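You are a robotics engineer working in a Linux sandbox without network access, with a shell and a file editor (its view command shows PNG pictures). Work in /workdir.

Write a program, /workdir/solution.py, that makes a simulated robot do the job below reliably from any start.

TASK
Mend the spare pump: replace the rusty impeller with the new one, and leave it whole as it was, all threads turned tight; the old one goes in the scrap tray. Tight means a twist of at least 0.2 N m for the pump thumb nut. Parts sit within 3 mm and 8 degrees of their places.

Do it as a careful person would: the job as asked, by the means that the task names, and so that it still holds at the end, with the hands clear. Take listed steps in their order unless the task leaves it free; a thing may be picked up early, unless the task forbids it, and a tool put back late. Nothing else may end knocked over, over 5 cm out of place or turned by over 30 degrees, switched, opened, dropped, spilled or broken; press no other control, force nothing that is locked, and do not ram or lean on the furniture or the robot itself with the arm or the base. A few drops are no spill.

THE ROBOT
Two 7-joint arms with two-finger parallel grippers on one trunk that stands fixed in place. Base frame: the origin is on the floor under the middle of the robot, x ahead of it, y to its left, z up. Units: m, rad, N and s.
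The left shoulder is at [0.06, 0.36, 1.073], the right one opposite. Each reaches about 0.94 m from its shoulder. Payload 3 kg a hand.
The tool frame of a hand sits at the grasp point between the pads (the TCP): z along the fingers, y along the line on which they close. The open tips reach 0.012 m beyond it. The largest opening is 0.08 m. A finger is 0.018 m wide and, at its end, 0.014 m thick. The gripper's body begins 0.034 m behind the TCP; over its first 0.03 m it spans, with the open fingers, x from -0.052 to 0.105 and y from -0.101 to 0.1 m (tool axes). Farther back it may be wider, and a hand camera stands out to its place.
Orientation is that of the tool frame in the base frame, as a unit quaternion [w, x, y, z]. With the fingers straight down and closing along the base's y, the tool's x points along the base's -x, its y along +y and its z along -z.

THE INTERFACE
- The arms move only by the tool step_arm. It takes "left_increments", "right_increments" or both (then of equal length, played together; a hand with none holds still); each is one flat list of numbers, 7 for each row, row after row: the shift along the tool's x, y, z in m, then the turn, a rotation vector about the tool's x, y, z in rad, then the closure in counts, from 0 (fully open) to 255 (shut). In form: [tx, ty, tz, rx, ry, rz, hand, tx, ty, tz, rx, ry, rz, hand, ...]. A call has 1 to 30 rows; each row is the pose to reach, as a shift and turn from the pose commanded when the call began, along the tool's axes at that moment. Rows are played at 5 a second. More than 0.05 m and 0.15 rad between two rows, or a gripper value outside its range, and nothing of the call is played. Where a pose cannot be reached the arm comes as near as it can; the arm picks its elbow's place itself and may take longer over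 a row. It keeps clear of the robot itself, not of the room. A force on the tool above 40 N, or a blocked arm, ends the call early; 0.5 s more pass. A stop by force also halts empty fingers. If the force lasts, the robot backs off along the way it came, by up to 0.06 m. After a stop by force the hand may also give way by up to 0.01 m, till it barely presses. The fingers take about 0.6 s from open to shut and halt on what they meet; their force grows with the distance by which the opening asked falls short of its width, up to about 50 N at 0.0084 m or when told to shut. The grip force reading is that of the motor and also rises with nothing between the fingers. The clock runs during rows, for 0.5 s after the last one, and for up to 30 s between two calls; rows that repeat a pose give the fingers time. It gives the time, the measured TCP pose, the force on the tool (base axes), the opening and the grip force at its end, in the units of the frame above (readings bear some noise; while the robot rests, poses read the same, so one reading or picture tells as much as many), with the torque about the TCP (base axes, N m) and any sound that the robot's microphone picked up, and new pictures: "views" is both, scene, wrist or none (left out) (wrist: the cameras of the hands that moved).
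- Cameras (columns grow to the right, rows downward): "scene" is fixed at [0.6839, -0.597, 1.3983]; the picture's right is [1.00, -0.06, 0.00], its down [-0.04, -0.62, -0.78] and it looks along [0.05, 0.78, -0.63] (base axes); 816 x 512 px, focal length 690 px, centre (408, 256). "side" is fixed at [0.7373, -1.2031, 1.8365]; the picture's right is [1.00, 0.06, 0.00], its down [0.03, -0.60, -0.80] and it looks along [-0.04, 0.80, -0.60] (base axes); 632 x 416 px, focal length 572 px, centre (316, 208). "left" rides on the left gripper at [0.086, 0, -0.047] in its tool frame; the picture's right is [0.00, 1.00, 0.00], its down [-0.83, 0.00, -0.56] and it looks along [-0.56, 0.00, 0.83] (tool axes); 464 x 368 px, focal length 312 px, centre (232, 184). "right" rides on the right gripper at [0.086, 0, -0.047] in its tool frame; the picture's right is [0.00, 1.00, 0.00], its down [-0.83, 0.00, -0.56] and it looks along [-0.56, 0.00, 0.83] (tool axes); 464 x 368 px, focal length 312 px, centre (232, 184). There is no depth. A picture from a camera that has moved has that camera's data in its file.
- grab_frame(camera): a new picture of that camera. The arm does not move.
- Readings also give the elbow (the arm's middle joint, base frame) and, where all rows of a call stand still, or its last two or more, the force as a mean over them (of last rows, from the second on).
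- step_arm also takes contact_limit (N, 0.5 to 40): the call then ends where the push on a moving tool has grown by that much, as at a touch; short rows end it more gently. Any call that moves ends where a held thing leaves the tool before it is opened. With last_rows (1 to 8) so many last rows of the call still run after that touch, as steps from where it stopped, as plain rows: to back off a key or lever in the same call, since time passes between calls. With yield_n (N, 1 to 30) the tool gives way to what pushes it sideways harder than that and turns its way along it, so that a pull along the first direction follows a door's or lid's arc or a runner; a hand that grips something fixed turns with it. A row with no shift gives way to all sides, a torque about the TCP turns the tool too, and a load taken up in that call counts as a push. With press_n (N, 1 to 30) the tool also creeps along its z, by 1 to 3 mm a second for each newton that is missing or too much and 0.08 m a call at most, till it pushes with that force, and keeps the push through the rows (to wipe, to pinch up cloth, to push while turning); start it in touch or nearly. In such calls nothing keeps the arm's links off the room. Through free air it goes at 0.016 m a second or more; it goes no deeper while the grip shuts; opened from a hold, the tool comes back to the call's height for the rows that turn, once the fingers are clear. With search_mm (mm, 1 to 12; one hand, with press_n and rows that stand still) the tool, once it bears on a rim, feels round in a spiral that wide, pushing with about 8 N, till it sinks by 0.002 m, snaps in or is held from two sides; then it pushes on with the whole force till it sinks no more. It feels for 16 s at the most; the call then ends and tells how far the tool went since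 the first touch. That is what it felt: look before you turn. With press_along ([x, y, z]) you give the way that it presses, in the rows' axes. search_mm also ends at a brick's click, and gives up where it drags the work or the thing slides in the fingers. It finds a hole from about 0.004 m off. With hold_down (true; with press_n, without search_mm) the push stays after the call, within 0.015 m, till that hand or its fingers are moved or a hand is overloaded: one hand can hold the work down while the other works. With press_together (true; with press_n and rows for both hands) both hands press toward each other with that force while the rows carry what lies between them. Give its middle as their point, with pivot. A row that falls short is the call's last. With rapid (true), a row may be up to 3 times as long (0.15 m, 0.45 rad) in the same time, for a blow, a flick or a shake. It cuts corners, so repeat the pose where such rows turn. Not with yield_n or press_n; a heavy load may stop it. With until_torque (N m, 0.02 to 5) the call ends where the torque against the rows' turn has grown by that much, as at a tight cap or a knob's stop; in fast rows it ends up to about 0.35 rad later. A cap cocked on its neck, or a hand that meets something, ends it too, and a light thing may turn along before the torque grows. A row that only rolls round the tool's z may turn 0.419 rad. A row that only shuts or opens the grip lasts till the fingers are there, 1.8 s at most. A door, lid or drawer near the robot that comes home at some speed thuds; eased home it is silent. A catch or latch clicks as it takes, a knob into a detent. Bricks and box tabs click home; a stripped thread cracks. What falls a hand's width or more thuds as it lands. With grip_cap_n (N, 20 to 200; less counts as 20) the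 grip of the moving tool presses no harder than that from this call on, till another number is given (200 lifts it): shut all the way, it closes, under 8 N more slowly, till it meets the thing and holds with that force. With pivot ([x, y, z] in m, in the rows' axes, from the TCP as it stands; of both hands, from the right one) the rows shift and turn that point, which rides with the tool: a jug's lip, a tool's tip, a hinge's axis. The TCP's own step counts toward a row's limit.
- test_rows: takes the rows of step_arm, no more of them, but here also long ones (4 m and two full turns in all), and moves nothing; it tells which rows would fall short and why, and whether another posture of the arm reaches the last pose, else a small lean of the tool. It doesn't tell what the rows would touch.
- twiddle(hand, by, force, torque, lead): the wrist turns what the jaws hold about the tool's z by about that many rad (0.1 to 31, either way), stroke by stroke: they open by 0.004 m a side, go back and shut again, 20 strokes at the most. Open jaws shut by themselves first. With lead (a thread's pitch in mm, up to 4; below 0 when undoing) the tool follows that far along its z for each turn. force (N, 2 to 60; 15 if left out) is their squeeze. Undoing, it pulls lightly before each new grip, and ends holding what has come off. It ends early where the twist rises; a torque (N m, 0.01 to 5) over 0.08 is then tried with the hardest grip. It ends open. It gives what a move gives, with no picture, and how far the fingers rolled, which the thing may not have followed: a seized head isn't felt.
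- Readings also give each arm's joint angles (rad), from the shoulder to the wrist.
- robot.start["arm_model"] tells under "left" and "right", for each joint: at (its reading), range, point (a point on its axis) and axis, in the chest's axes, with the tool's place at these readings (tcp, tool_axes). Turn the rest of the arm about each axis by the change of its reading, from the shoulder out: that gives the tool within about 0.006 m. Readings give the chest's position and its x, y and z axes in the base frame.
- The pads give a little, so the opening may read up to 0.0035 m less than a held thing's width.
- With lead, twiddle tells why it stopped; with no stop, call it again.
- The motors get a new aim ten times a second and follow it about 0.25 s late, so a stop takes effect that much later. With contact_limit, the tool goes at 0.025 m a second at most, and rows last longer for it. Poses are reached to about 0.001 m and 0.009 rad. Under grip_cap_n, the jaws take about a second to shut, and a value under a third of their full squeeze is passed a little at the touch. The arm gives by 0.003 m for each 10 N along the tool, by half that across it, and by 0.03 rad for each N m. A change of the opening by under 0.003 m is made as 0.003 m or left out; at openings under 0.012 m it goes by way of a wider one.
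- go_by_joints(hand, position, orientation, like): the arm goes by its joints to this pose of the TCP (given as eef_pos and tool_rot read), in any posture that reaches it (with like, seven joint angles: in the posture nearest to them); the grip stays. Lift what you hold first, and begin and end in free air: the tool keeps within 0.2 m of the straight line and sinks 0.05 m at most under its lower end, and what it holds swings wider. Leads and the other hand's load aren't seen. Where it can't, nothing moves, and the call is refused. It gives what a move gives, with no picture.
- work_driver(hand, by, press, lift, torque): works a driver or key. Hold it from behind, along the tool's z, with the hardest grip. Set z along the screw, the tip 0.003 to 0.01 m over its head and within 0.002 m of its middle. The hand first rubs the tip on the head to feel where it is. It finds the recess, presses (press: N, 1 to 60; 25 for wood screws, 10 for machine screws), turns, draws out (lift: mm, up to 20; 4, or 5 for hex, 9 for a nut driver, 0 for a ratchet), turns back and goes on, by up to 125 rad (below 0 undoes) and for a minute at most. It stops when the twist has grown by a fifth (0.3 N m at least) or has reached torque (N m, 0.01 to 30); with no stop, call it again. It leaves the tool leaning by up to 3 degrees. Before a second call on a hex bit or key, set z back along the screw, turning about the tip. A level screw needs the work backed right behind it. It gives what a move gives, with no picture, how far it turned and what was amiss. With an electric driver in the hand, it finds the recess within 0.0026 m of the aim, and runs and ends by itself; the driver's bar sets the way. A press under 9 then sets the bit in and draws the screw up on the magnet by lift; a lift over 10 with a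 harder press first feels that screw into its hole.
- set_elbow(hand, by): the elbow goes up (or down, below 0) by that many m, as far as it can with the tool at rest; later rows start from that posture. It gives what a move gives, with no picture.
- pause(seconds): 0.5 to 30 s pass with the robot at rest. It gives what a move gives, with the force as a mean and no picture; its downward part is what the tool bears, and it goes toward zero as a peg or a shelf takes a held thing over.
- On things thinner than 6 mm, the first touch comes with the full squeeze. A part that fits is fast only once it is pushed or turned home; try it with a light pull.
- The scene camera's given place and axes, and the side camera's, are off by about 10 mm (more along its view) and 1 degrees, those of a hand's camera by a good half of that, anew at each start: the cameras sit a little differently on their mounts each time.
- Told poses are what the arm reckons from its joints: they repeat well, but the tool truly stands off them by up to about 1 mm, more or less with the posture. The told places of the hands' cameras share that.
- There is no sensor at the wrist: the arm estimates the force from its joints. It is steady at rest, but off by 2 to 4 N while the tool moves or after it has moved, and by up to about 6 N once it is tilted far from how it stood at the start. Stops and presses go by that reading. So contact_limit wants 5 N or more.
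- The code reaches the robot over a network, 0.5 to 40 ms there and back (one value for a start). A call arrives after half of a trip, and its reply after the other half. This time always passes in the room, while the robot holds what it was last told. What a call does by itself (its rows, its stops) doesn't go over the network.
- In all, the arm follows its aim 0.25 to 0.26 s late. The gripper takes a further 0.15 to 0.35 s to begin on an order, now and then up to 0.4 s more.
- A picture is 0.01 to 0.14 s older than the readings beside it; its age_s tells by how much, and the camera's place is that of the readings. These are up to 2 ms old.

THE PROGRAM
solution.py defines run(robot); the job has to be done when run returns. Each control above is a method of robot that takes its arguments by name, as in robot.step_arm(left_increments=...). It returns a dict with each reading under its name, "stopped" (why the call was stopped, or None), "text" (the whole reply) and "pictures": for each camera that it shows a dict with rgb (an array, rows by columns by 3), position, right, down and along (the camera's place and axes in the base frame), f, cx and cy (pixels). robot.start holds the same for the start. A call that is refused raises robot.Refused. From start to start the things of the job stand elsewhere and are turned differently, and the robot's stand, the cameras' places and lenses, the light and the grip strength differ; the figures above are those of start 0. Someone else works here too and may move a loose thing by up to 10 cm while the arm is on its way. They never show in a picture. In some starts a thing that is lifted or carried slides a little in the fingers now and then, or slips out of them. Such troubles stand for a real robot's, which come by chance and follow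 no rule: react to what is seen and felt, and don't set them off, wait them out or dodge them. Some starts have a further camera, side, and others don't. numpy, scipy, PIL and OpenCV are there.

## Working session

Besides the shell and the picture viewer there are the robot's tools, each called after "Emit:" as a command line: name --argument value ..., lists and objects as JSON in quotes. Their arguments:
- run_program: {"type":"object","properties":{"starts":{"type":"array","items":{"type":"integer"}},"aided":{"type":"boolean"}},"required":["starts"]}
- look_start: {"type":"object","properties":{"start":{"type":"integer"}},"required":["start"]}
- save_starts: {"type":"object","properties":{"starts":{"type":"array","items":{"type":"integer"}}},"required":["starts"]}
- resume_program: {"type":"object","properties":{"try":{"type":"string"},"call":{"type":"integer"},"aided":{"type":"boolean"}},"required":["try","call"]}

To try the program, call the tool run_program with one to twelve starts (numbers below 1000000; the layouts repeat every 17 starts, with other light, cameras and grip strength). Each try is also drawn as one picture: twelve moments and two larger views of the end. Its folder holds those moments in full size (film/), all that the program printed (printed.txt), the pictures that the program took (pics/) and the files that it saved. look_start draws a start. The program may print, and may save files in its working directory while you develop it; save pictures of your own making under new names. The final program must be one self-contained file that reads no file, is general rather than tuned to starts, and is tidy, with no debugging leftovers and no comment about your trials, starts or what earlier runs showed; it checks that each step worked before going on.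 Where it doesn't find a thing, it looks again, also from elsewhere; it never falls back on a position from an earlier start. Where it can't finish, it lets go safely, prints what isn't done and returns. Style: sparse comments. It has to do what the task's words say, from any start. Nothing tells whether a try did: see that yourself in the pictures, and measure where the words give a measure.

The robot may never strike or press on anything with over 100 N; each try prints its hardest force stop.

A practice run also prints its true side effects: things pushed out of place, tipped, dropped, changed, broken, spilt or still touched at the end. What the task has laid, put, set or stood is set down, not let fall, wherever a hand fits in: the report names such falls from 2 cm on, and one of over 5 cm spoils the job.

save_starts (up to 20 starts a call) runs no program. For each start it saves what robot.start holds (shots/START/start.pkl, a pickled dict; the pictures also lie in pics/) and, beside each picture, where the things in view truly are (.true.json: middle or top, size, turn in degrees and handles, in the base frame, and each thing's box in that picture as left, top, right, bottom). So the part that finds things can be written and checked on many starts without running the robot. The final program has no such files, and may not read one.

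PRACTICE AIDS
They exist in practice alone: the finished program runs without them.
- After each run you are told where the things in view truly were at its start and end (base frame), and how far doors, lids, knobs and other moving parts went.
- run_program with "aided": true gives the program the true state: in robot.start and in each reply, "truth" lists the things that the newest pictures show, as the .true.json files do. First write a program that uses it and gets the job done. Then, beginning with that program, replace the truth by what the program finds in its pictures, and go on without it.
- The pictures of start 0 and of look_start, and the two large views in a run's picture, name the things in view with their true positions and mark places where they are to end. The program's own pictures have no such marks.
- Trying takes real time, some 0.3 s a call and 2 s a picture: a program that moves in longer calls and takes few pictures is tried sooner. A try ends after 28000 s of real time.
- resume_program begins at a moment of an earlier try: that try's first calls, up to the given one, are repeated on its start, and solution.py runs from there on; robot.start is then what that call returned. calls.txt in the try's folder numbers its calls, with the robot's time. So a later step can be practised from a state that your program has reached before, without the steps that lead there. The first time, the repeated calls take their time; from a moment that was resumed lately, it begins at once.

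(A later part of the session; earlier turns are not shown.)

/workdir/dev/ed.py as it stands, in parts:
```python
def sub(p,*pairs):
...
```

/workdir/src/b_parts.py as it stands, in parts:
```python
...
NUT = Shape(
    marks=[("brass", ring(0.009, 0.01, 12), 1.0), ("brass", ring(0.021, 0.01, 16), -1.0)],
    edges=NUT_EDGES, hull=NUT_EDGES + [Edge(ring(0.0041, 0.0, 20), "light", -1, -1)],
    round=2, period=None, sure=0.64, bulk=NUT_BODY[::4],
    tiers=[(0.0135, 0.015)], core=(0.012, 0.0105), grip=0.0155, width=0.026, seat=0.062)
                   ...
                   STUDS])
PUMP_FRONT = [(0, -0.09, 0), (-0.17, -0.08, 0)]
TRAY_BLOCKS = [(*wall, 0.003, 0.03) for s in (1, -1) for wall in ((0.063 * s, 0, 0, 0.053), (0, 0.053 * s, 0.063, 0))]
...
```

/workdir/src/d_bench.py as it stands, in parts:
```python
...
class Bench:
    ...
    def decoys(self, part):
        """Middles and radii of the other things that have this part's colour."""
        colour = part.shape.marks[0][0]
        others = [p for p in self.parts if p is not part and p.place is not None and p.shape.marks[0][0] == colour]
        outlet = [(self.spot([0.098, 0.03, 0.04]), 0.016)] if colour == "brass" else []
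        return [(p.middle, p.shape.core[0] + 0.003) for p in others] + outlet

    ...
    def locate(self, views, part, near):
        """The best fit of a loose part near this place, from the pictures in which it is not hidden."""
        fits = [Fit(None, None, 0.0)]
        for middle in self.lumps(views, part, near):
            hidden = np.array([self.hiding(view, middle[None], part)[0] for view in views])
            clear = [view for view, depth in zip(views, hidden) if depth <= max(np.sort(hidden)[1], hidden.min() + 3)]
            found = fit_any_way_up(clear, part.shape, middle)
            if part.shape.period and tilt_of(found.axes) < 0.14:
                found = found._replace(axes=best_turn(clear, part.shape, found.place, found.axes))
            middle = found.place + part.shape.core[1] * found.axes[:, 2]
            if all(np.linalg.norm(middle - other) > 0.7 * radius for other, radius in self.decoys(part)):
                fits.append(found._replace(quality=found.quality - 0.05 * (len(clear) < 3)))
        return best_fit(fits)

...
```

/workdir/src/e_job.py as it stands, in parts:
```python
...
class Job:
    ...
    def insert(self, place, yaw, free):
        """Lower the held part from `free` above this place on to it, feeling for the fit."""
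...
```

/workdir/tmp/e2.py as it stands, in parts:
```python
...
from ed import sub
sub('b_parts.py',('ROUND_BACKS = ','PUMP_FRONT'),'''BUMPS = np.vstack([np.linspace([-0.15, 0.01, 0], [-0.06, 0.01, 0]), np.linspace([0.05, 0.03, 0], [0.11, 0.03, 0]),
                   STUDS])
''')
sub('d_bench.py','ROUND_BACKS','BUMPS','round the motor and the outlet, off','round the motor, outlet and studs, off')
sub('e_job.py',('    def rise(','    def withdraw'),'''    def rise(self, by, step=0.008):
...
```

```bash
cd /workdir && cat src/a_view.py; cat build.py; cat dev/ed.py; cat lg.sh
```

```text
"""Replace the rusty impeller of the spare pump with the new one."""
from collections import namedtuple
from contextlib import suppress
from functools import partial
from itertools import chain, combinations, permutations, product

import cv2
import numpy as np
from scipy import ndimage
from scipy.optimize import least_squares
from scipy.spatial.transform import Rotation as Rot

PI = np.pi
UP = np.array([0.0, 0.0, 1.0])
USUAL_BENCH_HEIGHT = 0.74
PITCH = 0.00125
THREAD = 0.0076


class Trouble(Exception):
    """A step cannot be finished."""


class Lost(Trouble):
    """The held thing has left the fingers."""


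class Misfit(Trouble):
    """The held thing does not go into its place."""


class OutOfReach(Misfit):
    """The arm has fallen short of its goal."""


def wrap(angle, period=2 * PI):
    return (angle + period / 2) % period - period / 2


def about_z(angle):
    c, s = np.cos(angle), np.sin(angle)
    return np.array([[c, -s, 0.0], [s, c, 0.0], [0.0, 0.0, 1.0]])


def heading(angle):
    return np.stack([np.cos(angle), np.sin(angle), 0.0 * angle], axis=-1)


def at(point, z):
    return np.array([point[0], point[1], z])


def apart(a, b):
    return np.hypot(a[0] - b[0], a[1] - b[1])


def unit(vectors):
    return vectors / (np.linalg.norm(vectors, axis=-1, keepdims=True) + 1e-12)


def ramp(value, low, high):
    return np.clip((value - low) / (high - low), 0, 1)


def ring(radius, z, count=36, middle=(0.0, 0.0)):
    a = np.arange(count) * 2 * PI / count
    return np.c_[middle[0] + radius * np.cos(a), middle[1] + radius * np.sin(a), np.full(count, z)]


def flat_grid(xs, ys):
    return np.stack(np.meshgrid(xs, ys, [0.0], indexing="ij"), axis=-1)[:, :, 0]


class Camera:
    """A camera's offset on its mount and its colour cast, both learnt from pictures."""

    def __init__(self):
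        self.mount = np.zeros(6)
        self.cast = None


class View:
    def __init__(self, picture, camera):
        self.camera = camera
        self.f = picture["f"]
        self.centre = np.array([picture["cx"], picture["cy"]]) - 0.5
        self.told_place = np.array(picture["position"], float)
        self.told_axes = np.array([picture[k] for k in ("right", "down", "along")], float).T
        self.aim(camera.mount)
        rgb = cv2.GaussianBlur(np.asarray(picture["rgb"], np.float32), (0, 0), 0.7)
        log = np.log(rgb + 8)
        red, blue = log[..., 0] - log[..., 1], log[..., 2] - log[..., 1]
        cast = camera.cast
        if cast is None:
            cast, share = self.bench_tint(red, blue, rgb[..., 1])
            if share > 0.15:
                camera.cast = cast
        red, blue = red - cast[0], blue - cast[1]
        light = log.mean(axis=2)
        glare = ramp(-blue, 0.17, 0.27) * ramp(light, 5.0, 5.25)
        brass = np.maximum(ramp(red - blue, 0.4, 0.8) * ramp(-blue - 0.9 * red, -0.06, 0.14), glare)
        green = ramp(-red, 0.02, 0.06) * ramp(red, -0.3, -0.22) * ramp(-blue, 0.02, 0.06) * ramp(blue, -0.3, -0.22)
        plain = ramp(red, -0.07, -0.03) * ramp(-abs(red - blue), -0.4, -0.3) * (1 - glare)
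        self.maps = {
            "light": light,
            "green": green,
            "other": 1 - green,
            "brass": brass,
            "plain": plain,
            "pale": plain * ramp(light, 4.2, 4.5),
            "blue": ramp(blue - red, 0.2, 0.4) * ramp(blue, 0.08, 0.2),
            "red": ramp(red, 0.6, 0.85) * ramp(blue, -0.4, -0.25),
            "rust": ramp(red, 0.18, 0.32) * ramp(red + blue, -0.1, 0.05) * ramp(-red, -0.9, -0.7),
            "colour": np.sqrt(rgb),
        }

    @staticmethod
    def bench_tint(red, blue, green):
        """How far the bench's colour is from its plain green, and how much of the picture it fills."""
        likely = (red + blue < -0.12) & (red < 0.02) & (red > -0.45) & (blue < 0.1) & (blue > -0.4)
        likely &= (green > 50) & (green < 240)
        if likely.mean() < 0.02:
            return np.zeros(2, np.float32), 0.0
        counts, r, b = np.histogram2d(red[likely], blue[likely], 60, [[-0.5, 0.1], [-0.45, 0.15]])
        i, j = np.unravel_index(ndimage.gaussian_filter(counts, 1.5).argmax(), counts.shape)
        share = np.mean(np.hypot(red - r[i] - 0.005, blue - b[j] - 0.005) < 0.05)
        return np.float32([r[i] + 0.105, b[j] + 0.115]), share

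    def aim(self, mount):
        self.place = self.told_place + self.told_axes @ mount[:3]
        self.axes = self.told_axes @ Rot.from_rotvec(mount[3:]).as_matrix()

    def project(self, points):
        local = (points - self.place) @ self.axes
        return self.centre + self.f * local[..., :2] / np.maximum(local[..., 2:], 1e-3)

    def passes(self, points, middle):
        """How near the lines of sight to these points come to a place."""
        return np.linalg.norm(np.cross(unit(points - self.place), middle - self.place), axis=-1)

    def sample(self, kind, pixels, outside=np.nan):
        image = self.maps[kind]
        grid = np.clip(pixels, -9, 9999).astype(np.float32).reshape(len(pixels), -1, 2)
        values = cv2.remap(image, grid, None, cv2.INTER_LINEAR, borderValue=(outside,) * 4)
        return values.reshape(pixels.shape[:-1] + image.shape[2:])


class Edge:
    """A model edge: `kind` lies inside it (outside with sign -1); kind None is a thin dark line.

    The points run anticlockwise on a top face (underside with face -1), or are a cloud whose outline is meant (face 0).
    """

    def __init__(self, points, kind, sign=1, face=1, weight=1.0):
        self.points, self.kind, self.sign, self.face, self.weight = points, kind, sign, face, weight

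    def shows(self, view, place, axes):
        return self.face * ((view.place - place) @ axes[:, 2] - self.points[0, 2]) >= 0

    def trace(self, view, place, axes):
        points, pixels = self.points, view.project(place + self.points @ axes.T)
        if self.face:
            along = self.face * np.gradient(pixels, axis=0)
        else:
            outer = cv2.convexHull(np.float32(pixels), clockwise=True, returnPoints=False)[:, 0]
            table = np.c_[points, pixels][np.r_[outer, outer[0]]]
            length = np.r_[0, np.cumsum(np.linalg.norm(np.diff(table[:, 3:], axis=0), axis=1))]
            table = np.array([np.interp(np.arange(120) / 120 * length[-1], length, column) for column in table.T]).T
            points, pixels, along = table[1::3, :3], table[1::3, 3:], table[2::3, 3:] - table[::3, 3:]
        return points, pixels, unit(along[:, ::-1] * [-1, 1])

    def response(self, view, pixels, normals, reach):
        steps = np.arange(-2 * reach - 4, 2 * reach + 5) / 2
        lines = pixels[:, None] + steps[:, None] * normals[:, None]
        if self.kind is None:
            light = view.sample("light", lines)
            strength = 6 * (np.minimum(light[:, :-8], light[:, 8:]) - light[:, 4:-4])
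        else:
            colour = view.sample("colour", lines)
            strength = np.linalg.norm(colour[:, 5:-3] - colour[:, 3:-5], axis=2)
            if self.sign:
                inner = view.sample(self.kind, lines)
                strength *= ramp(self.sign * (inner[:, :-8] - inner[:, 8:]), 0, 0.1 if self.kind == "light" else 0.4)
        return steps[4:-4], np.nan_to_num(strength).clip(0)

    def match(self, view, place, axes, reach):
        """Model points, the edge pixels found for them, the edge normals and a weight for each."""
        points, pixels, normals = self.trace(view, place, axes)
        steps, strength = self.response(view, pixels, normals, reach)
        left, mid, right = strength[:, :-2], strength[:, 1:-1], strength[:, 2:]
        appeal = np.tanh(mid) * np.exp(-(steps[1:-1] / reach) ** 2) * ((mid >= left) & (mid > right))
        rows, best = np.arange(len(points)), appeal.argmax(axis=1)
        left, mid, right = left[rows, best], mid[rows, best], right[rows, best]
        shift = steps[best + 1] + 0.25 * (right - left) / np.maximum(2 * mid - left - right, 1e-6)
        weight = ramp(mid, 0.15, 0.6) * (appeal[rows, best] > 0)
        return points, pixels + np.clip(shift, -reach, reach)[:, None] * normals, normals, weight * self.weight


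def match_all(view, edges, place, axes, reach):
    matches = [e.match(view, place, axes, reach) for e in edges if e.shows(view, place, axes)]
    return [np.concatenate(column) for column in zip(*matches)]


def misses(view, matches, place, axes):
    points, pixels, normals, _ = matches
    return ((view.project(place + points @ axes.T) - pixels) * normals).sum(axis=1)


def scan(view, marks, middle, span, cell, yaws=(0.0,)):
    """Score a pattern of colour marks at every place of a grid; gives places, scores and yaws."""
    n = int(span / cell)
    pad = int(max(np.hypot(*m[1][:, :2].T).max() for m in marks) / cell) + 1
    steps = np.arange(-n - pad, n + pad + 1) * cell
    grid = middle + flat_grid(steps, steps)
    layers = [weight * view.sample(kind, view.project(grid + UP * points[0, 2]), 0.25)
              for kind, points, weight in marks]
    scores = np.zeros((len(yaws), 2 * n + 1, 2 * n + 1), np.float32)
    for score, yaw in zip(scores, yaws):
        for layer, (_, points, _) in zip(layers, marks):
            cells = np.rint(points @ about_z(yaw).T / cell).astype(int) + pad
            score += sum(layer[i:i + 2 * n + 1, j:j + 2 * n + 1] for i, j, _ in cells) / len(cells)
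    scores = scores.reshape(len(yaws), -1)
    return grid[pad:-pad, pad:-pad].reshape(-1, 3), scores.max(axis=0), np.asarray(yaws)[scores.argmax(axis=0)]


def best_of(places, scores, yaws):
    k = scores.argmax()
    return places[k], float(scores[k]), float(yaws[k])


def peaks(places, scores, spacing, most):
    found = []
    while len(found) < most and (scores > 0).any():
        found.append(places[scores.argmax()])
        scores = scores * (np.linalg.norm(places - found[-1], axis=1) > spacing)
    return found
import sys,glob,base64,zlib,re
# build.py [final] [resume=FOLDER:STEP] [stop=K] [exp=FILE]
o=dict(a.split('=') if '=' in a else (a,1) for a in sys.argv[1:])
s=''.join(open(f).read() for f in sorted(glob.glob('src/[a-y]_*.py')))
if 'final' not in o:
    d=open('src/z_dev.py').read()
    if 'resume' in o:
        f,k=o['resume'].split(':')
        d=d.replace('_RESUME = None',f"_RESUME = {k}, {base64.b64encode(zlib.compress(open(f'runs/{f}/state{k}.pkl','rb').read()))!r}")
        print([l for l in open(f'runs/{f}/log.txt') if l.startswith(f'#### step {k} ')])
    if 'stop' in o: d=d.replace('_STOP = None',f"_STOP = {o['stop']}")
    s+=d+(open(o['exp']).read() if 'exp' in o else '')
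open('solution.py','w').write(s); compile(s,'s','exec'); print(s.count('\n'),'lines')
def sub(p,*pairs):
    p='/workdir/src/'+p; s=open(p).read()
    for old,new in zip(pairs[::2],pairs[1::2]):
        if isinstance(old,tuple):
            i=s.index(old[0]); j=s.index(old[1],i); s=s[:i]+new+s[j:]
        else:
            assert s.count(old)==1,(s.count(old),old); s=s.replace(old,new)
    open(p,'w').write(s)
#!/bin/bash
# lg.sh RUN FROM TO
awk -v a=$2 -v b=$3 '/^  [0-9]+ /{n=$1} n>=a && n<=b' runs/$1/log.txt | sed 's/in row \([0-9]*\) ([a-z]* hand): /r\1 /; s/the force on the tool changed.*/CONTACT/; s/contact_limit/cl/; s/grip_cap_n/g/; s/ step / /; s/  */ /g; s/\[ /[/g; s/ \]/]/g' | cut -c1-${4:-170}
```

```bash
cd /workdir && python3 - <<'E'
import sys; sys.path.insert(0,'dev')
from ed import sub
sub('d_bench.py',
'''            if all(np.linalg.norm(middle - other) > 0.7 * radius for other, radius in self.decoys(part)):
''','''            plain = part.shape is not NUT and found.quality > 1.2 * part.shape.sure
            if plain or all(np.linalg.norm(middle - other) > 0.7 * radius for other, radius in self.decoys(part)):
''')
sub('b_parts.py','PUMP_FRONT = [(0, -0.09, 0), (-0.17, -0.08, 0)]','PUMP_FRONT = [(0.1, -0.1, 0), (0, -0.09, 0), (-0.17, -0.08, 0)]')
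E
sed -i 's/            plain = part.shape is not NUT/            certain = part.shape is not NUT/; s/            if plain or all(np.linalg/            if certain or all(np.linalg/' src/d_bench.py
awk 'length>120' src/[a-y]_*.py; python3 build.py; (python3 dev/mock.py 0 > tmp/m0.txt & python3 dev/mock.py 1 > tmp/m1.txt; wait); grep -h "UNREACH\|FAIL" tmp/m[01].txt | cut -c1-150; cat src/z_dev.py | head -130
```

```text
1717 lines


# ---- development hooks ----
import sys as _sys, pickle as _pk, time as _tm, base64 as _b64, zlib as _zl, traceback as _tb
np.set_printoptions(suppress=True, linewidth=250, precision=4)
_RESUME = None
_STOP = None
_real_run = run


class _Spy:
    def __init__(s, robot):
        s.r, s.start, s.Refused, s.n, s.last, s.job = robot, robot.start, robot.Refused, 0, robot.start, None
        s.f = open("log.txt", "w"); s.truth = robot.start.get("truth") or []; s.cpu = _tm.process_time()
    def log(s, *a): print(*a, file=s.f, flush=True)
    def __getattr__(s, name):
        def call(**k):
            cpu = _tm.process_time() - s.cpu
            r = getattr(s.r, name)(**k); s.n += 1
            s.truth = r.get("truth") or []
            hand = "left" if "left_increments" in k or k.get("hand") == "left" else "right"
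            if name == "grab_frame": s.log(f"  {s.n} pic {k['camera']}")
            else:
                rows = np.array(k.pop(hand + "_increments", [0] * 7)).reshape(-1, 7); k.pop("rapid", 0); k.pop("right_increments", 0)
                arm = [a for a in s.job.arms if a.name == hand][0]; p = np.array(r[hand + "_eef_pos"]); goal = _sys._getframe(1).f_locals.get("goal", arm.pose)
                extra = {a: b for a, b in r.items() if not a.startswith(("left", "right", "chest", "time", "text", "stop", "truth", "pictures"))}
                first = " ".join("short:" + a for a in r if a.startswith(hand + " hand"))
                if first and name != "set_elbow": print("!", s.n, first)
                s.log(f"  {s.n} t{r['time_s']} {hand[0]} {name[:4]} n{len(rows)}", *[f"{a}={b}" for a, b in k.items() if a != "press_along"], p, "e", ((p - goal.place) * 1000).round(1), f"y{np.degrees(goal.yaw):.0f} l{goal.lean:.2f} F", r[hand + "_ft_force"], "w", r[hand + "_gripper_width"], f"cpu{cpu:.1f}" if cpu > .5 else "", s.near(p), extra or "", (r["stopped"] or "").split(";")[0][8:] or (first if "short" in first else ""))
                s.last = r
            s.cpu = _tm.process_time()
            return r
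        return call
    def origin(s, t):
        c = np.array(t["centre"]); n = t["name"]
        if "cover" in n: return c - about_z(np.radians(t["yaw"])) @ [0, .0107, .02]
        return c - UP * (.0075 if "nut" in n else .018)
    def near(s, p, key=None):
        part = s.job.held
        key = key or (part and ("nut" if "nut" in part.name else part.name.split()[0]))
        c = [t for t in s.truth if key and key in t["name"] and "centre" in t]
        if not c: return ""
        t = min(c, key=lambda t: np.linalg.norm(s.origin(t) - p))
        return f"T{((s.origin(t) - p) * 1000).round(1)} y{t['yaw']} t{t['tilt']}"


def _trace(name):
    f = getattr(Job, name)
    def g(self, *a, **k):
        spy = self.robot; part = next((x for x in a if isinstance(x, Part)), self.held)
        quiet = name in ("see", "is_there", "check_hold", "grip", "circle")
        if not quiet: spy.log(">", name, part.name if part else "")
        before = self.hold
        try: r = f(self, *a, **k)
        except Trouble as e:
            if not hasattr(e, "seen"): e.seen = 1; spy.log("!", name, repr(e)); print("!", spy.n, name, repr(e))
            raise
        if name == "see": spy.log("= see", part.name, r, part.place, f"y{np.degrees(yaw_of(part.axes)):.1f} t{np.degrees(np.arccos(min(1, part.axes[2, 2]))):.0f}", part.place is not None and spy.near(part.place, ("nut" if "nut" in part.name else part.name.split()[0])), _Q[-1:])
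        elif name == "circle": spy.log("= circle", round(r.quality, 2), r.place, r.quality and f"t{np.degrees(tilt_of(r.axes)):.0f} " + spy.near(r.place + (r.axes[:, 2] - UP) * part.shape.tiers[-1][1] / 2, ("nut" if "nut" in part.name else part.name.split()[0])))
        elif name == "measure_pump": spy.log("= pump", self.arm.name, self.arm.pump, "mount", self.arm.camera.mount.round(6).tolist(), "cast", self.arm.camera.cast)
        elif name == "check_hold":
            spy.log("= hold", (self.hold[0] * 1000).round(1), f"lean{self.level_lean():.3f}", _Q[-5:], "SLID" if self.hold is not before else "")
            if self.hold is not before: print("slid", spy.n, part.name, ((self.hold[0] - before[0]) * 1000).round(1))
        elif isinstance(r, (bool, np.bool_)):
            spy.log("=", name, r, _Q[-1:])
            if not r: print("no:", spy.n, name, part and part.name)
        return r
    setattr(Job, name, g)


_Q = []
_fit = fit
def fit(view, edges, place, *a, **k):
    r = _fit(view, edges, place, *a, **k); _Q.append((round(r[2], 2), ((r[0] - place) * 1000).round(1).tolist())); del _Q[:-9]
    return r


for _n in ("find_pump measure_pump find_tray see find grip check_hold pick_up make_room drag_out is_there set_down put_aside lift_out insert is_seated seat scrap is_scrapped unscrew screw_on travel circle").split():
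    if hasattr(Job, _n) and _n != "travel": _trace(_n)
_init, _steps = Job.__init__, Job.steps


def _state(job):
    return _pk.dumps(dict(
        arms=[{**{k: v for k, v in vars(a).items() if k in ("pump", "opening", "ordered")}, "camera": vars(a.camera), "pose": tuple(a.pose)} for a in job.arms],
        parts=[{k: v for k, v in vars(p).items() if k != "shape"} for p in job.bench.parts],
        bench={k: v for k, v in vars(job.bench).items() if k != "parts"}, arm=job.arms.index(job.arm), spot=job.cover_spot, n=job.robot.n))


def _new_init(self, robot):
    robot.job = self
    if _RESUME: robot.start = {**robot.start, "pictures": {"scene": 0, "side": 0}}
    _init(self, robot)
    if _RESUME:
        d = _pk.loads(_zl.decompress(_b64.b64decode(_RESUME[1])))
        for a, v in zip(self.arms, d["arms"]): vars(a.camera).update(v.pop("camera")); a.pose = Pose(*v.pop("pose")); vars(a).update(v)
        for p, v in zip(self.bench.parts, d["parts"]): vars(p).update(v)
        vars(self.bench).update(d["bench"]); self.arm = self.arms[d["arm"]]; self.cover_spot = d["spot"]; robot.n = d["n"]


def _new_steps(self):
    def wrapped(k, name, f):
        def g():
            if _STOP is not None and k >= _STOP: raise SystemExit
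            if k: self.robot.pause(seconds=0.5)
            self.robot.log("#### step", k, name, "call", self.robot.n); open(f"state{k}.pkl", "wb").write(_state(self))
            if "_EXPERIMENT" in globals(): _EXPERIMENT(self, k)
            f()
        return f"{k}", g
    return [wrapped(k, *s) for k, s in enumerate(_steps(self))][_RESUME[0] if _RESUME else 0:]


Job.__init__, Job.steps = _new_init, _new_steps
_print = print
def print(*a, **k):
    if a and a[0] == "Done:": k["end"] = " "; a = a[1:]
    _print(*a, **k)


def run(robot):
    try: _real_run(_Spy(robot))
    except SystemExit: pass
```

```bash
cd /workdir && wc -l tmp/m0.txt tmp/m1.txt; cut -c1-140 tmp/m0.txt | head -5; cp -r src src_v6; python3 build.py
```

```text
  10 tmp/m0.txt
   9 tmp/m1.txt
  19 total
0|551s 226c 28p lf0.178|l0.00 292 (-0.15,-0.16)|l0.00 292 (-0.19,-0.11)|l0.00 292 (-0.26,-0.09)|l0.00 0 (-0.00,-0.15)|l|r|r|l|l|l
2|541s 223c 28p lf0.157|r-0.00 292 (0.14,-0.05)|r-0.00 292 (-0.21,-0.14)|r-0.00 292 (0.21,-0.06)|r0.00 0 (-0.08,-0.15)|r|r|r|r|r|r
4|540s 223c 28p lf0.136|r-0.00 292 (0.18,-0.08)|r-0.00 292 (-0.21,-0.15)|r-0.00 292 (0.14,-0.03)|r0.00 0 (0.01,-0.15)|r|r|r|r|r|r
6|572s 273c 28p lf0.109|r0.00 292 (0.18,-0.08)|r0.00 292 (-0.19,-0.14)|r0.00 105 (0.14,-0.03)|r0.00 0 (0.02,-0.14)|r|r|r|r|r|r
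8|576s 263c 28p lf0.112|r-0.00 292 (0.18,-0.08)|r-0.00 292 (-0.13,-0.14)|r-0.00 120 (0.14,-0.03)|r0.00 0 (-0.00,-0.14)|r|r0.08|r|r|r|r
1717 lines
```

Emit:
run_program --starts '[71,72,73,74,75,76,77,78,79,80,81,82]' --aided true

```text
start 71: the program ran to its end; ended at 713 s after 340 calls; force stops 0; side effects: none; picture: runs/038_start71/film.png
truly, at the start (base frame, m): new impeller middle [0.726, -0.285, 0.758], turned 115.0 degrees; clear pump cover middle [0.704, -0.13, 0.812], turned -45.0 degrees; pump thumb nut middle [0.738, -0.097, 0.809], turned -45.0 degrees; pump thumb nut middle [0.64, -0.123, 0.809], turned -45.0 degrees; pump thumb nut middle [0.712, -0.194, 0.809], turned -45.0 degrees; rusty impeller middle [0.697, -0.138, 0.791], turned -45.0 degrees; scrap top [0.53, 0.064, 0.744], turned -45.0 degrees; scrap tray middle [0.53, 0.064, 0.755], turned -45.0 degrees; leaflet middle [0.881, -0.027, 0.873], turned -48.0 degrees
truly, at the end (base frame, m): new impeller middle [0.697, -0.138, 0.791], turned 75.0 degrees; clear pump cover middle [0.705, -0.13, 0.812], turned -45.0 degrees; pump thumb nut middle [0.738, -0.097, 0.809], turned -31.0 degrees; pump thumb nut middle [0.64, -0.123, 0.809], turned 121.0 degrees; pump thumb nut middle [0.712, -0.194, 0.809], turned 68.0 degrees; rusty impeller middle [0.526, 0.06, 0.762], turned -53.0 degrees; scrap top [0.53, 0.064, 0.744], turned -45.0 degrees
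0 1 2 3 4 5 6 7 8 9 10

start 72: the program ran to its end; ended at 667 s after 302 calls; force stops 0; side effects: none; picture: runs/038_start72/film.png
truly, at the start (base frame, m): new impeller middle [0.484, -0.047, 0.758], turned 18.0 degrees; clear pump cover middle [0.669, -0.024, 0.812], turned -45.0 degrees; pump thumb nut middle [0.702, 0.009, 0.809], turned -45.0 degrees; pump thumb nut middle [0.605, -0.017, 0.809], turned -45.0 degrees; pump thumb nut middle [0.676, -0.088, 0.809], turned -45.0 degrees; rusty impeller middle [0.661, -0.032, 0.791], turned -45.0 degrees; scrap top [0.495, 0.17, 0.744], turned -45.0 degrees; leaflet middle [0.818, 0.146, 0.873], turned -51.0 degrees; scrap tray middle [0.495, 0.17, 0.755], turned -45.0 degrees
truly, at the end (base frame, m): new impeller middle [0.661, -0.032, 0.791], turned 15.0 degrees; clear pump cover middle [0.669, -0.024, 0.812], turned -45.0 degrees; pump thumb nut middle [0.702, 0.009, 0.809], turned 16.0 degrees; pump thumb nut middle [0.605, -0.017, 0.809], turned 77.0 degrees; pump thumb nut middle [0.676, -0.088, 0.809], turned 98.0 degrees; rusty impeller middle [0.491, 0.167, 0.762], turned -68.0 degrees; scrap top [0.495, 0.17, 0.744], turned -45.0 degrees
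0 1 2 3 4 5 6 7 8 9 10

start 73: the program ran to its end; ended at 776 s after 376 calls; force stops 0; side effects: none; picture: runs/038_start73/film.png
truly, at the start (base frame, m): new impeller middle [0.674, -0.25, 0.758], turned 63.0 degrees; clear pump cover middle [0.656, -0.09, 0.812], turned -90.0 degrees; pump thumb nut middle [0.703, -0.09, 0.809], turned -90.0 degrees; pump thumb nut middle [0.616, -0.04, 0.809], turned -90.0 degrees; pump thumb nut middle [0.616, -0.14, 0.809], turned -90.0 degrees; rusty impeller middle [0.645, -0.09, 0.791], turned -90.0 degrees; scrap top [0.67, 0.17, 0.744], turned -90.0 degrees; scrap tray middle [0.67, 0.17, 0.755], turned -90.0 degrees; steel top platen middle [0.56, -0.56, 0.77], turned -90.0 degrees; leaflet middle [0.846, -0.018, 0.873], turned -88.0 degrees; blue end cap middle [0.69, -0.545, 0.752], turned -90.0 degrees; orange core sleeve middle [0.55, -0.66, 0.792], turned -90.0 degrees; clear pressure barrel middle [0.7, -0.65, 0.806], turned -90.0 degrees
truly, at the end (base frame, m): new impeller middle [0.645, -0.09, 0.791], turned 90.0 degrees; clear pump cover middle [0.655, -0.09, 0.812], turned -90.0 degrees; pump thumb nut middle [0.703, -0.09, 0.809], turned -88.0 degrees; pump thumb nut middle [0.616, -0.04, 0.809], turned 56.0 degrees; pump thumb nut middle [0.616, -0.14, 0.809], turned 58.0 degrees; rusty impeller middle [0.666, 0.17, 0.762], turned -90.0 degrees; scrap top [0.67, 0.17, 0.744], turned -90.0 degrees; steel top platen middle [0.56, -0.56, 0.77], turned -90.0 degrees; orange core sleeve middle [0.55, -0.66, 0.792], turned -90.0 degrees
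0 1 2 3 4 5 no: 195 is_there new impeller
6 7 8 9 10

start 74: the program ran to its end; ended at 724 s after 354 calls; force stops 0; side effects: none; picture: runs/038_start74/film.png
truly, at the start (base frame, m): new impeller middle [0.49, -0.065, 0.758], turned -80.0 degrees; clear pump cover middle [0.669, -0.024, 0.812], turned -45.0 degrees; pump thumb nut middle [0.702, 0.009, 0.809], turned -45.0 degrees; pump thumb nut middle [0.605, -0.017, 0.809], turned -45.0 degrees; pump thumb nut middle [0.676, -0.088, 0.809], turned -45.0 degrees; rusty impeller middle [0.661, -0.032, 0.791], turned -45.0 degrees; scrap top [0.495, 0.17, 0.744], turned -45.0 degrees; scrap tray middle [0.495, 0.17, 0.755], turned -45.0 degrees; leaflet middle [0.802, 0.119, 0.873], turned -47.0 degrees
truly, at the end (base frame, m): new impeller middle [0.661, -0.032, 0.791], turned -105.0 degrees; clear pump cover middle [0.67, -0.024, 0.812], turned -45.0 degrees; pump thumb nut middle [0.702, 0.009, 0.809], turned -13.0 degrees; pump thumb nut middle [0.605, -0.017, 0.809], turned 73.0 degrees; pump thumb nut middle [0.676, -0.088, 0.809], turned 102.0 degrees; rusty impeller middle [0.493, 0.165, 0.762], turned -67.0 degrees; scrap top [0.495, 0.17, 0.744], turned -45.0 degrees
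0 1 2 3 4 5 6 7 8 9 10

start 75: the program ran to its end; ended at 669 s after 302 calls; force stops 0; side effects: none; picture: runs/038_start75/film.png
truly, at the start (base frame, m): new impeller middle [0.794, -0.301, 0.758], turned 132.0 degrees; clear pump cover middle [0.704, -0.13, 0.812], turned -45.0 degrees; pump thumb nut middle [0.737, -0.097, 0.809], turned -45.0 degrees; pump thumb nut middle [0.64, -0.123, 0.809], turned -45.0 degrees; pump thumb nut middle [0.711, -0.194, 0.809], turned -45.0 degrees; rusty impeller middle [0.696, -0.138, 0.791], turned -45.0 degrees; scrap top [0.53, 0.064, 0.744], turned -45.0 degrees; scrap tray middle [0.53, 0.064, 0.755], turned -45.0 degrees
truly, at the end (base frame, m): new impeller middle [0.697, -0.138, 0.791], turned 138.0 degrees; clear pump cover middle [0.704, -0.131, 0.812], turned -45.0 degrees; pump thumb nut middle [0.737, -0.097, 0.809], turned 90.0 degrees; pump thumb nut middle [0.64, -0.123, 0.809], turned 124.0 degrees; pump thumb nut middle [0.711, -0.194, 0.809], turned 112.0 degrees; rusty impeller middle [0.528, 0.06, 0.762], turned -52.0 degrees; scrap top [0.53, 0.064, 0.744], turned -45.0 degrees
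0 1 2 3 4 5 6 7 8 9 10

start 76: the program ran to its end; ended at 727 s after 371 calls; force stops 0; side effects: none; picture: runs/038_start76/film.png
truly, at the start (base frame, m): new impeller middle [0.85, -0.252, 0.758], turned -105.0 degrees; clear pump cover middle [0.704, -0.06, 0.812], turned -45.0 degrees; pump thumb nut middle [0.738, -0.026, 0.809], turned -45.0 degrees; pump thumb nut middle [0.64, -0.052, 0.809], turned -45.0 degrees; pump thumb nut middle [0.711, -0.123, 0.809], turned -45.0 degrees; rusty impeller middle [0.696, -0.067, 0.791], turned -45.0 degrees; scrap top [0.53, 0.134, 0.744], turned -45.0 degrees; leaflet middle [0.754, 0.156, 0.873], turned -45.0 degrees; scrap tray middle [0.53, 0.134, 0.755], turned -45.0 degrees
truly, at the end (base frame, m): new impeller middle [0.697, -0.067, 0.791], turned -105.0 degrees; clear pump cover middle [0.705, -0.06, 0.812], turned -45.0 degrees; pump thumb nut middle [0.738, -0.026, 0.809], turned 10.0 degrees; pump thumb nut middle [0.64, -0.052, 0.809], turned 113.0 degrees; pump thumb nut middle [0.711, -0.123, 0.809], turned 14.0 degrees; rusty impeller middle [0.529, 0.13, 0.762], turned -68.0 degrees; scrap top [0.53, 0.134, 0.744], turned -45.0 degrees
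0 1 2 3 4 5 6 7 8 9 10

start 77: the program ran to its end; ended at 720 s after 358 calls; force stops 0; side effects: none; picture: runs/038_start77/film.png
truly, at the start (base frame, m): new impeller middle [0.767, -0.24, 0.758], turned -114.0 degrees; clear pump cover middle [0.775, -0.06, 0.812], turned -45.0 degrees; pump thumb nut middle [0.808, -0.026, 0.809], turned -45.0 degrees; pump thumb nut middle [0.711, -0.052, 0.809], turned -45.0 degrees; pump thumb nut middle [0.782, -0.123, 0.809], turned -45.0 degrees; rusty impeller middle [0.767, -0.067, 0.791], turned -45.0 degrees; scrap top [0.601, 0.134, 0.744], turned -45.0 degrees; scrap tray middle [0.601, 0.134, 0.755], turned -45.0 degrees; leaflet middle [0.879, 0.143, 0.873], turned -35.0 degrees
truly, at the end (base frame, m): new impeller middle [0.768, -0.067, 0.791], turned -104.0 degrees; clear pump cover middle [0.775, -0.061, 0.812], turned -45.0 degrees; pump thumb nut middle [0.808, -0.026, 0.809], turned 81.0 degrees; pump thumb nut middle [0.711, -0.052, 0.809], turned 109.0 degrees; pump thumb nut middle [0.782, -0.123, 0.809], turned 79.0 degrees; rusty impeller middle [0.602, 0.131, 0.762], turned -68.0 degrees; scrap top [0.601, 0.134, 0.744], turned -45.0 degrees
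0 1 2 3 4 5 6 7 8 9 10

start 78: the program ran to its end; ended at 734 s after 370 calls; force stops 0; side effects: none; picture: runs/038_start78/film.png
truly, at the start (base frame, m): new impeller middle [0.752, -0.222, 0.758], turned 109.0 degrees; clear pump cover middle [0.669, -0.095, 0.812], turned -45.0 degrees; pump thumb nut middle [0.702, -0.062, 0.809], turned -45.0 degrees; pump thumb nut middle [0.605, -0.088, 0.809], turned -45.0 degrees; pump thumb nut middle [0.676, -0.159, 0.809], turned -45.0 degrees; rusty impeller middle [0.661, -0.103, 0.791], turned -45.0 degrees; scrap top [0.495, 0.099, 0.744], turned -45.0 degrees; leaflet middle [0.753, 0.09, 0.873], turned -46.0 degrees; scrap tray middle [0.495, 0.099, 0.755], turned -45.0 degrees
truly, at the end (base frame, m): new impeller middle [0.661, -0.102, 0.791], turned -165.0 degrees; clear pump cover middle [0.669, -0.094, 0.812], turned -45.0 degrees; pump thumb nut middle [0.702, -0.062, 0.809], turned -4.0 degrees; pump thumb nut middle [0.605, -0.088, 0.809], turned 117.0 degrees; pump thumb nut middle [0.676, -0.159, 0.809], turned 101.0 degrees; rusty impeller middle [0.493, 0.095, 0.762], turned -60.0 degrees; scrap top [0.495, 0.099, 0.744], turned -45.0 degrees
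0 1 2 3 4 5 6 7 8 9 10

start 79: the program ran to its end; ended at 721 s after 359 calls; force stops 0; side effects: none; picture: runs/038_start79/film.png
truly, at the start (base frame, m): new impeller middle [0.754, -0.126, 0.758], turned -125.0 degrees; clear pump cover middle [0.634, 0.011, 0.812], turned -45.0 degrees; pump thumb nut middle [0.667, 0.044, 0.809], turned -45.0 degrees; pump thumb nut middle [0.57, 0.018, 0.809], turned -45.0 degrees; pump thumb nut middle [0.641, -0.053, 0.809], turned -45.0 degrees; rusty impeller middle [0.626, 0.003, 0.791], turned -45.0 degrees; scrap top [0.46, 0.205, 0.744], turned -45.0 degrees; scrap tray middle [0.46, 0.205, 0.755], turned -45.0 degrees
truly, at the end (base frame, m): new impeller middle [0.626, 0.004, 0.791], turned -45.0 degrees; clear pump cover middle [0.634, 0.011, 0.812], turned -45.0 degrees; pump thumb nut middle [0.667, 0.044, 0.809], turned -31.0 degrees; pump thumb nut middle [0.57, 0.018, 0.809], turned 110.0 degrees; pump thumb nut middle [0.641, -0.053, 0.809], turned 103.0 degrees; rusty impeller middle [0.461, 0.205, 0.762], turned -15.0 degrees; scrap top [0.46, 0.205, 0.744], turned -45.0 degrees
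0 1 2 3 4 5 6 7 8 9 10

start 80: the program ran to its end; ended at 724 s after 326 calls; force stops 0; side effects: none; picture: runs/038_start80/film.png
truly, at the start (base frame, m): new impeller middle [0.635, -0.277, 0.758], turned -123.0 degrees; clear pump cover middle [0.669, -0.095, 0.812], turned -45.0 degrees; pump thumb nut middle [0.702, -0.062, 0.809], turned -45.0 degrees; pump thumb nut middle [0.605, -0.088, 0.809], turned -45.0 degrees; pump thumb nut middle [0.676, -0.159, 0.809], turned -45.0 degrees; rusty impeller middle [0.661, -0.103, 0.791], turned -45.0 degrees; scrap top [0.495, 0.099, 0.744], turned -45.0 degrees; scrap tray middle [0.495, 0.099, 0.755], turned -45.0 degrees; leaflet middle [0.847, 0.045, 0.873], turned -40.0 degrees
truly, at the end (base frame, m): new impeller middle [0.661, -0.102, 0.791], turned -105.0 degrees; clear pump cover middle [0.67, -0.095, 0.812], turned -45.0 degrees; pump thumb nut middle [0.702, -0.062, 0.809], turned 67.0 degrees; pump thumb nut middle [0.605, -0.088, 0.809], turned 111.0 degrees; pump thumb nut middle [0.676, -0.159, 0.809], turned 103.0 degrees; rusty impeller middle [0.493, 0.095, 0.762], turned -61.0 degrees; scrap top [0.495, 0.099, 0.744], turned -45.0 degrees
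0 1 2 ! 129 unscrew Lost('the third thumb nut slipped from the fingers')
! 146 put_aside Lost('the third thumb nut slipped from the fingers')
3 4 5 6 7 8 9 10

start 81: the program ran to its end; ended at 675 s after 310 calls; force stops 0; side effects: none; picture: runs/038_start81/film.png
truly, at the start (base frame, m): new impeller middle [0.809, -0.192, 0.758], turned -72.0 degrees; clear pump cover middle [0.669, -0.024, 0.812], turned -45.0 degrees; pump thumb nut middle [0.702, 0.009, 0.809], turned -45.0 degrees; pump thumb nut middle [0.605, -0.017, 0.809], turned -45.0 degrees; pump thumb nut middle [0.676, -0.088, 0.809], turned -45.0 degrees; rusty impeller middle [0.661, -0.032, 0.791], turned -45.0 degrees; scrap top [0.495, 0.17, 0.744], turned -45.0 degrees; leaflet middle [0.729, 0.217, 0.873], turned -45.0 degrees; scrap tray middle [0.495, 0.17, 0.755], turned -45.0 degrees
truly, at the end (base frame, m): new impeller middle [0.661, -0.032, 0.791], turned -106.0 degrees; clear pump cover middle [0.669, -0.025, 0.812], turned -45.0 degrees; pump thumb nut middle [0.702, 0.009, 0.809], turned 100.0 degrees; pump thumb nut middle [0.605, -0.017, 0.809], turned 112.0 degrees; pump thumb nut middle [0.676, -0.088, 0.809], turned 3.0 degrees; rusty impeller middle [0.494, 0.166, 0.762], turned -68.0 degrees; scrap top [0.495, 0.17, 0.744], turned -45.0 degrees
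0 1 2 3 4 5 6 7 8 9 10

start 82: the program ran to its end; ended at 770 s after 370 calls; force stops 0; side effects: none; picture: runs/038_start82/film.png
truly, at the start (base frame, m): new impeller middle [0.732, -0.228, 0.758], turned 7.0 degrees; clear pump cover middle [0.775, -0.06, 0.812], turned -45.0 degrees; pump thumb nut middle [0.808, -0.026, 0.809], turned -45.0 degrees; pump thumb nut middle [0.711, -0.052, 0.809], turned -45.0 degrees; pump thumb nut middle [0.782, -0.123, 0.809], turned -45.0 degrees; rusty impeller middle [0.767, -0.067, 0.791], turned -45.0 degrees; scrap top [0.601, 0.134, 0.744], turned -45.0 degrees; scrap tray middle [0.601, 0.134, 0.755], turned -45.0 degrees; leaflet middle [0.83, 0.154, 0.873], turned -43.0 degrees
truly, at the end (base frame, m): new impeller middle [0.767, -0.068, 0.791], turned 15.0 degrees; clear pump cover middle [0.775, -0.06, 0.812], turned -45.0 degrees; pump thumb nut middle [0.808, -0.026, 0.809], turned -47.0 degrees; pump thumb nut middle [0.711, -0.052, 0.809], turned 116.0 degrees; pump thumb nut middle [0.782, -0.123, 0.809], turned 100.0 degrees; rusty impeller middle [0.599, 0.13, 0.762], turned -60.0 degrees; scrap top [0.601, 0.134, 0.744], turned -45.0 degrees
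0 1 2 3 4 5 6 7 slid 234 third thumb nut [1.8 0.  3.1]
8 slid 304 second thumb nut [ 1.  -0.   2.5]
9 10
```

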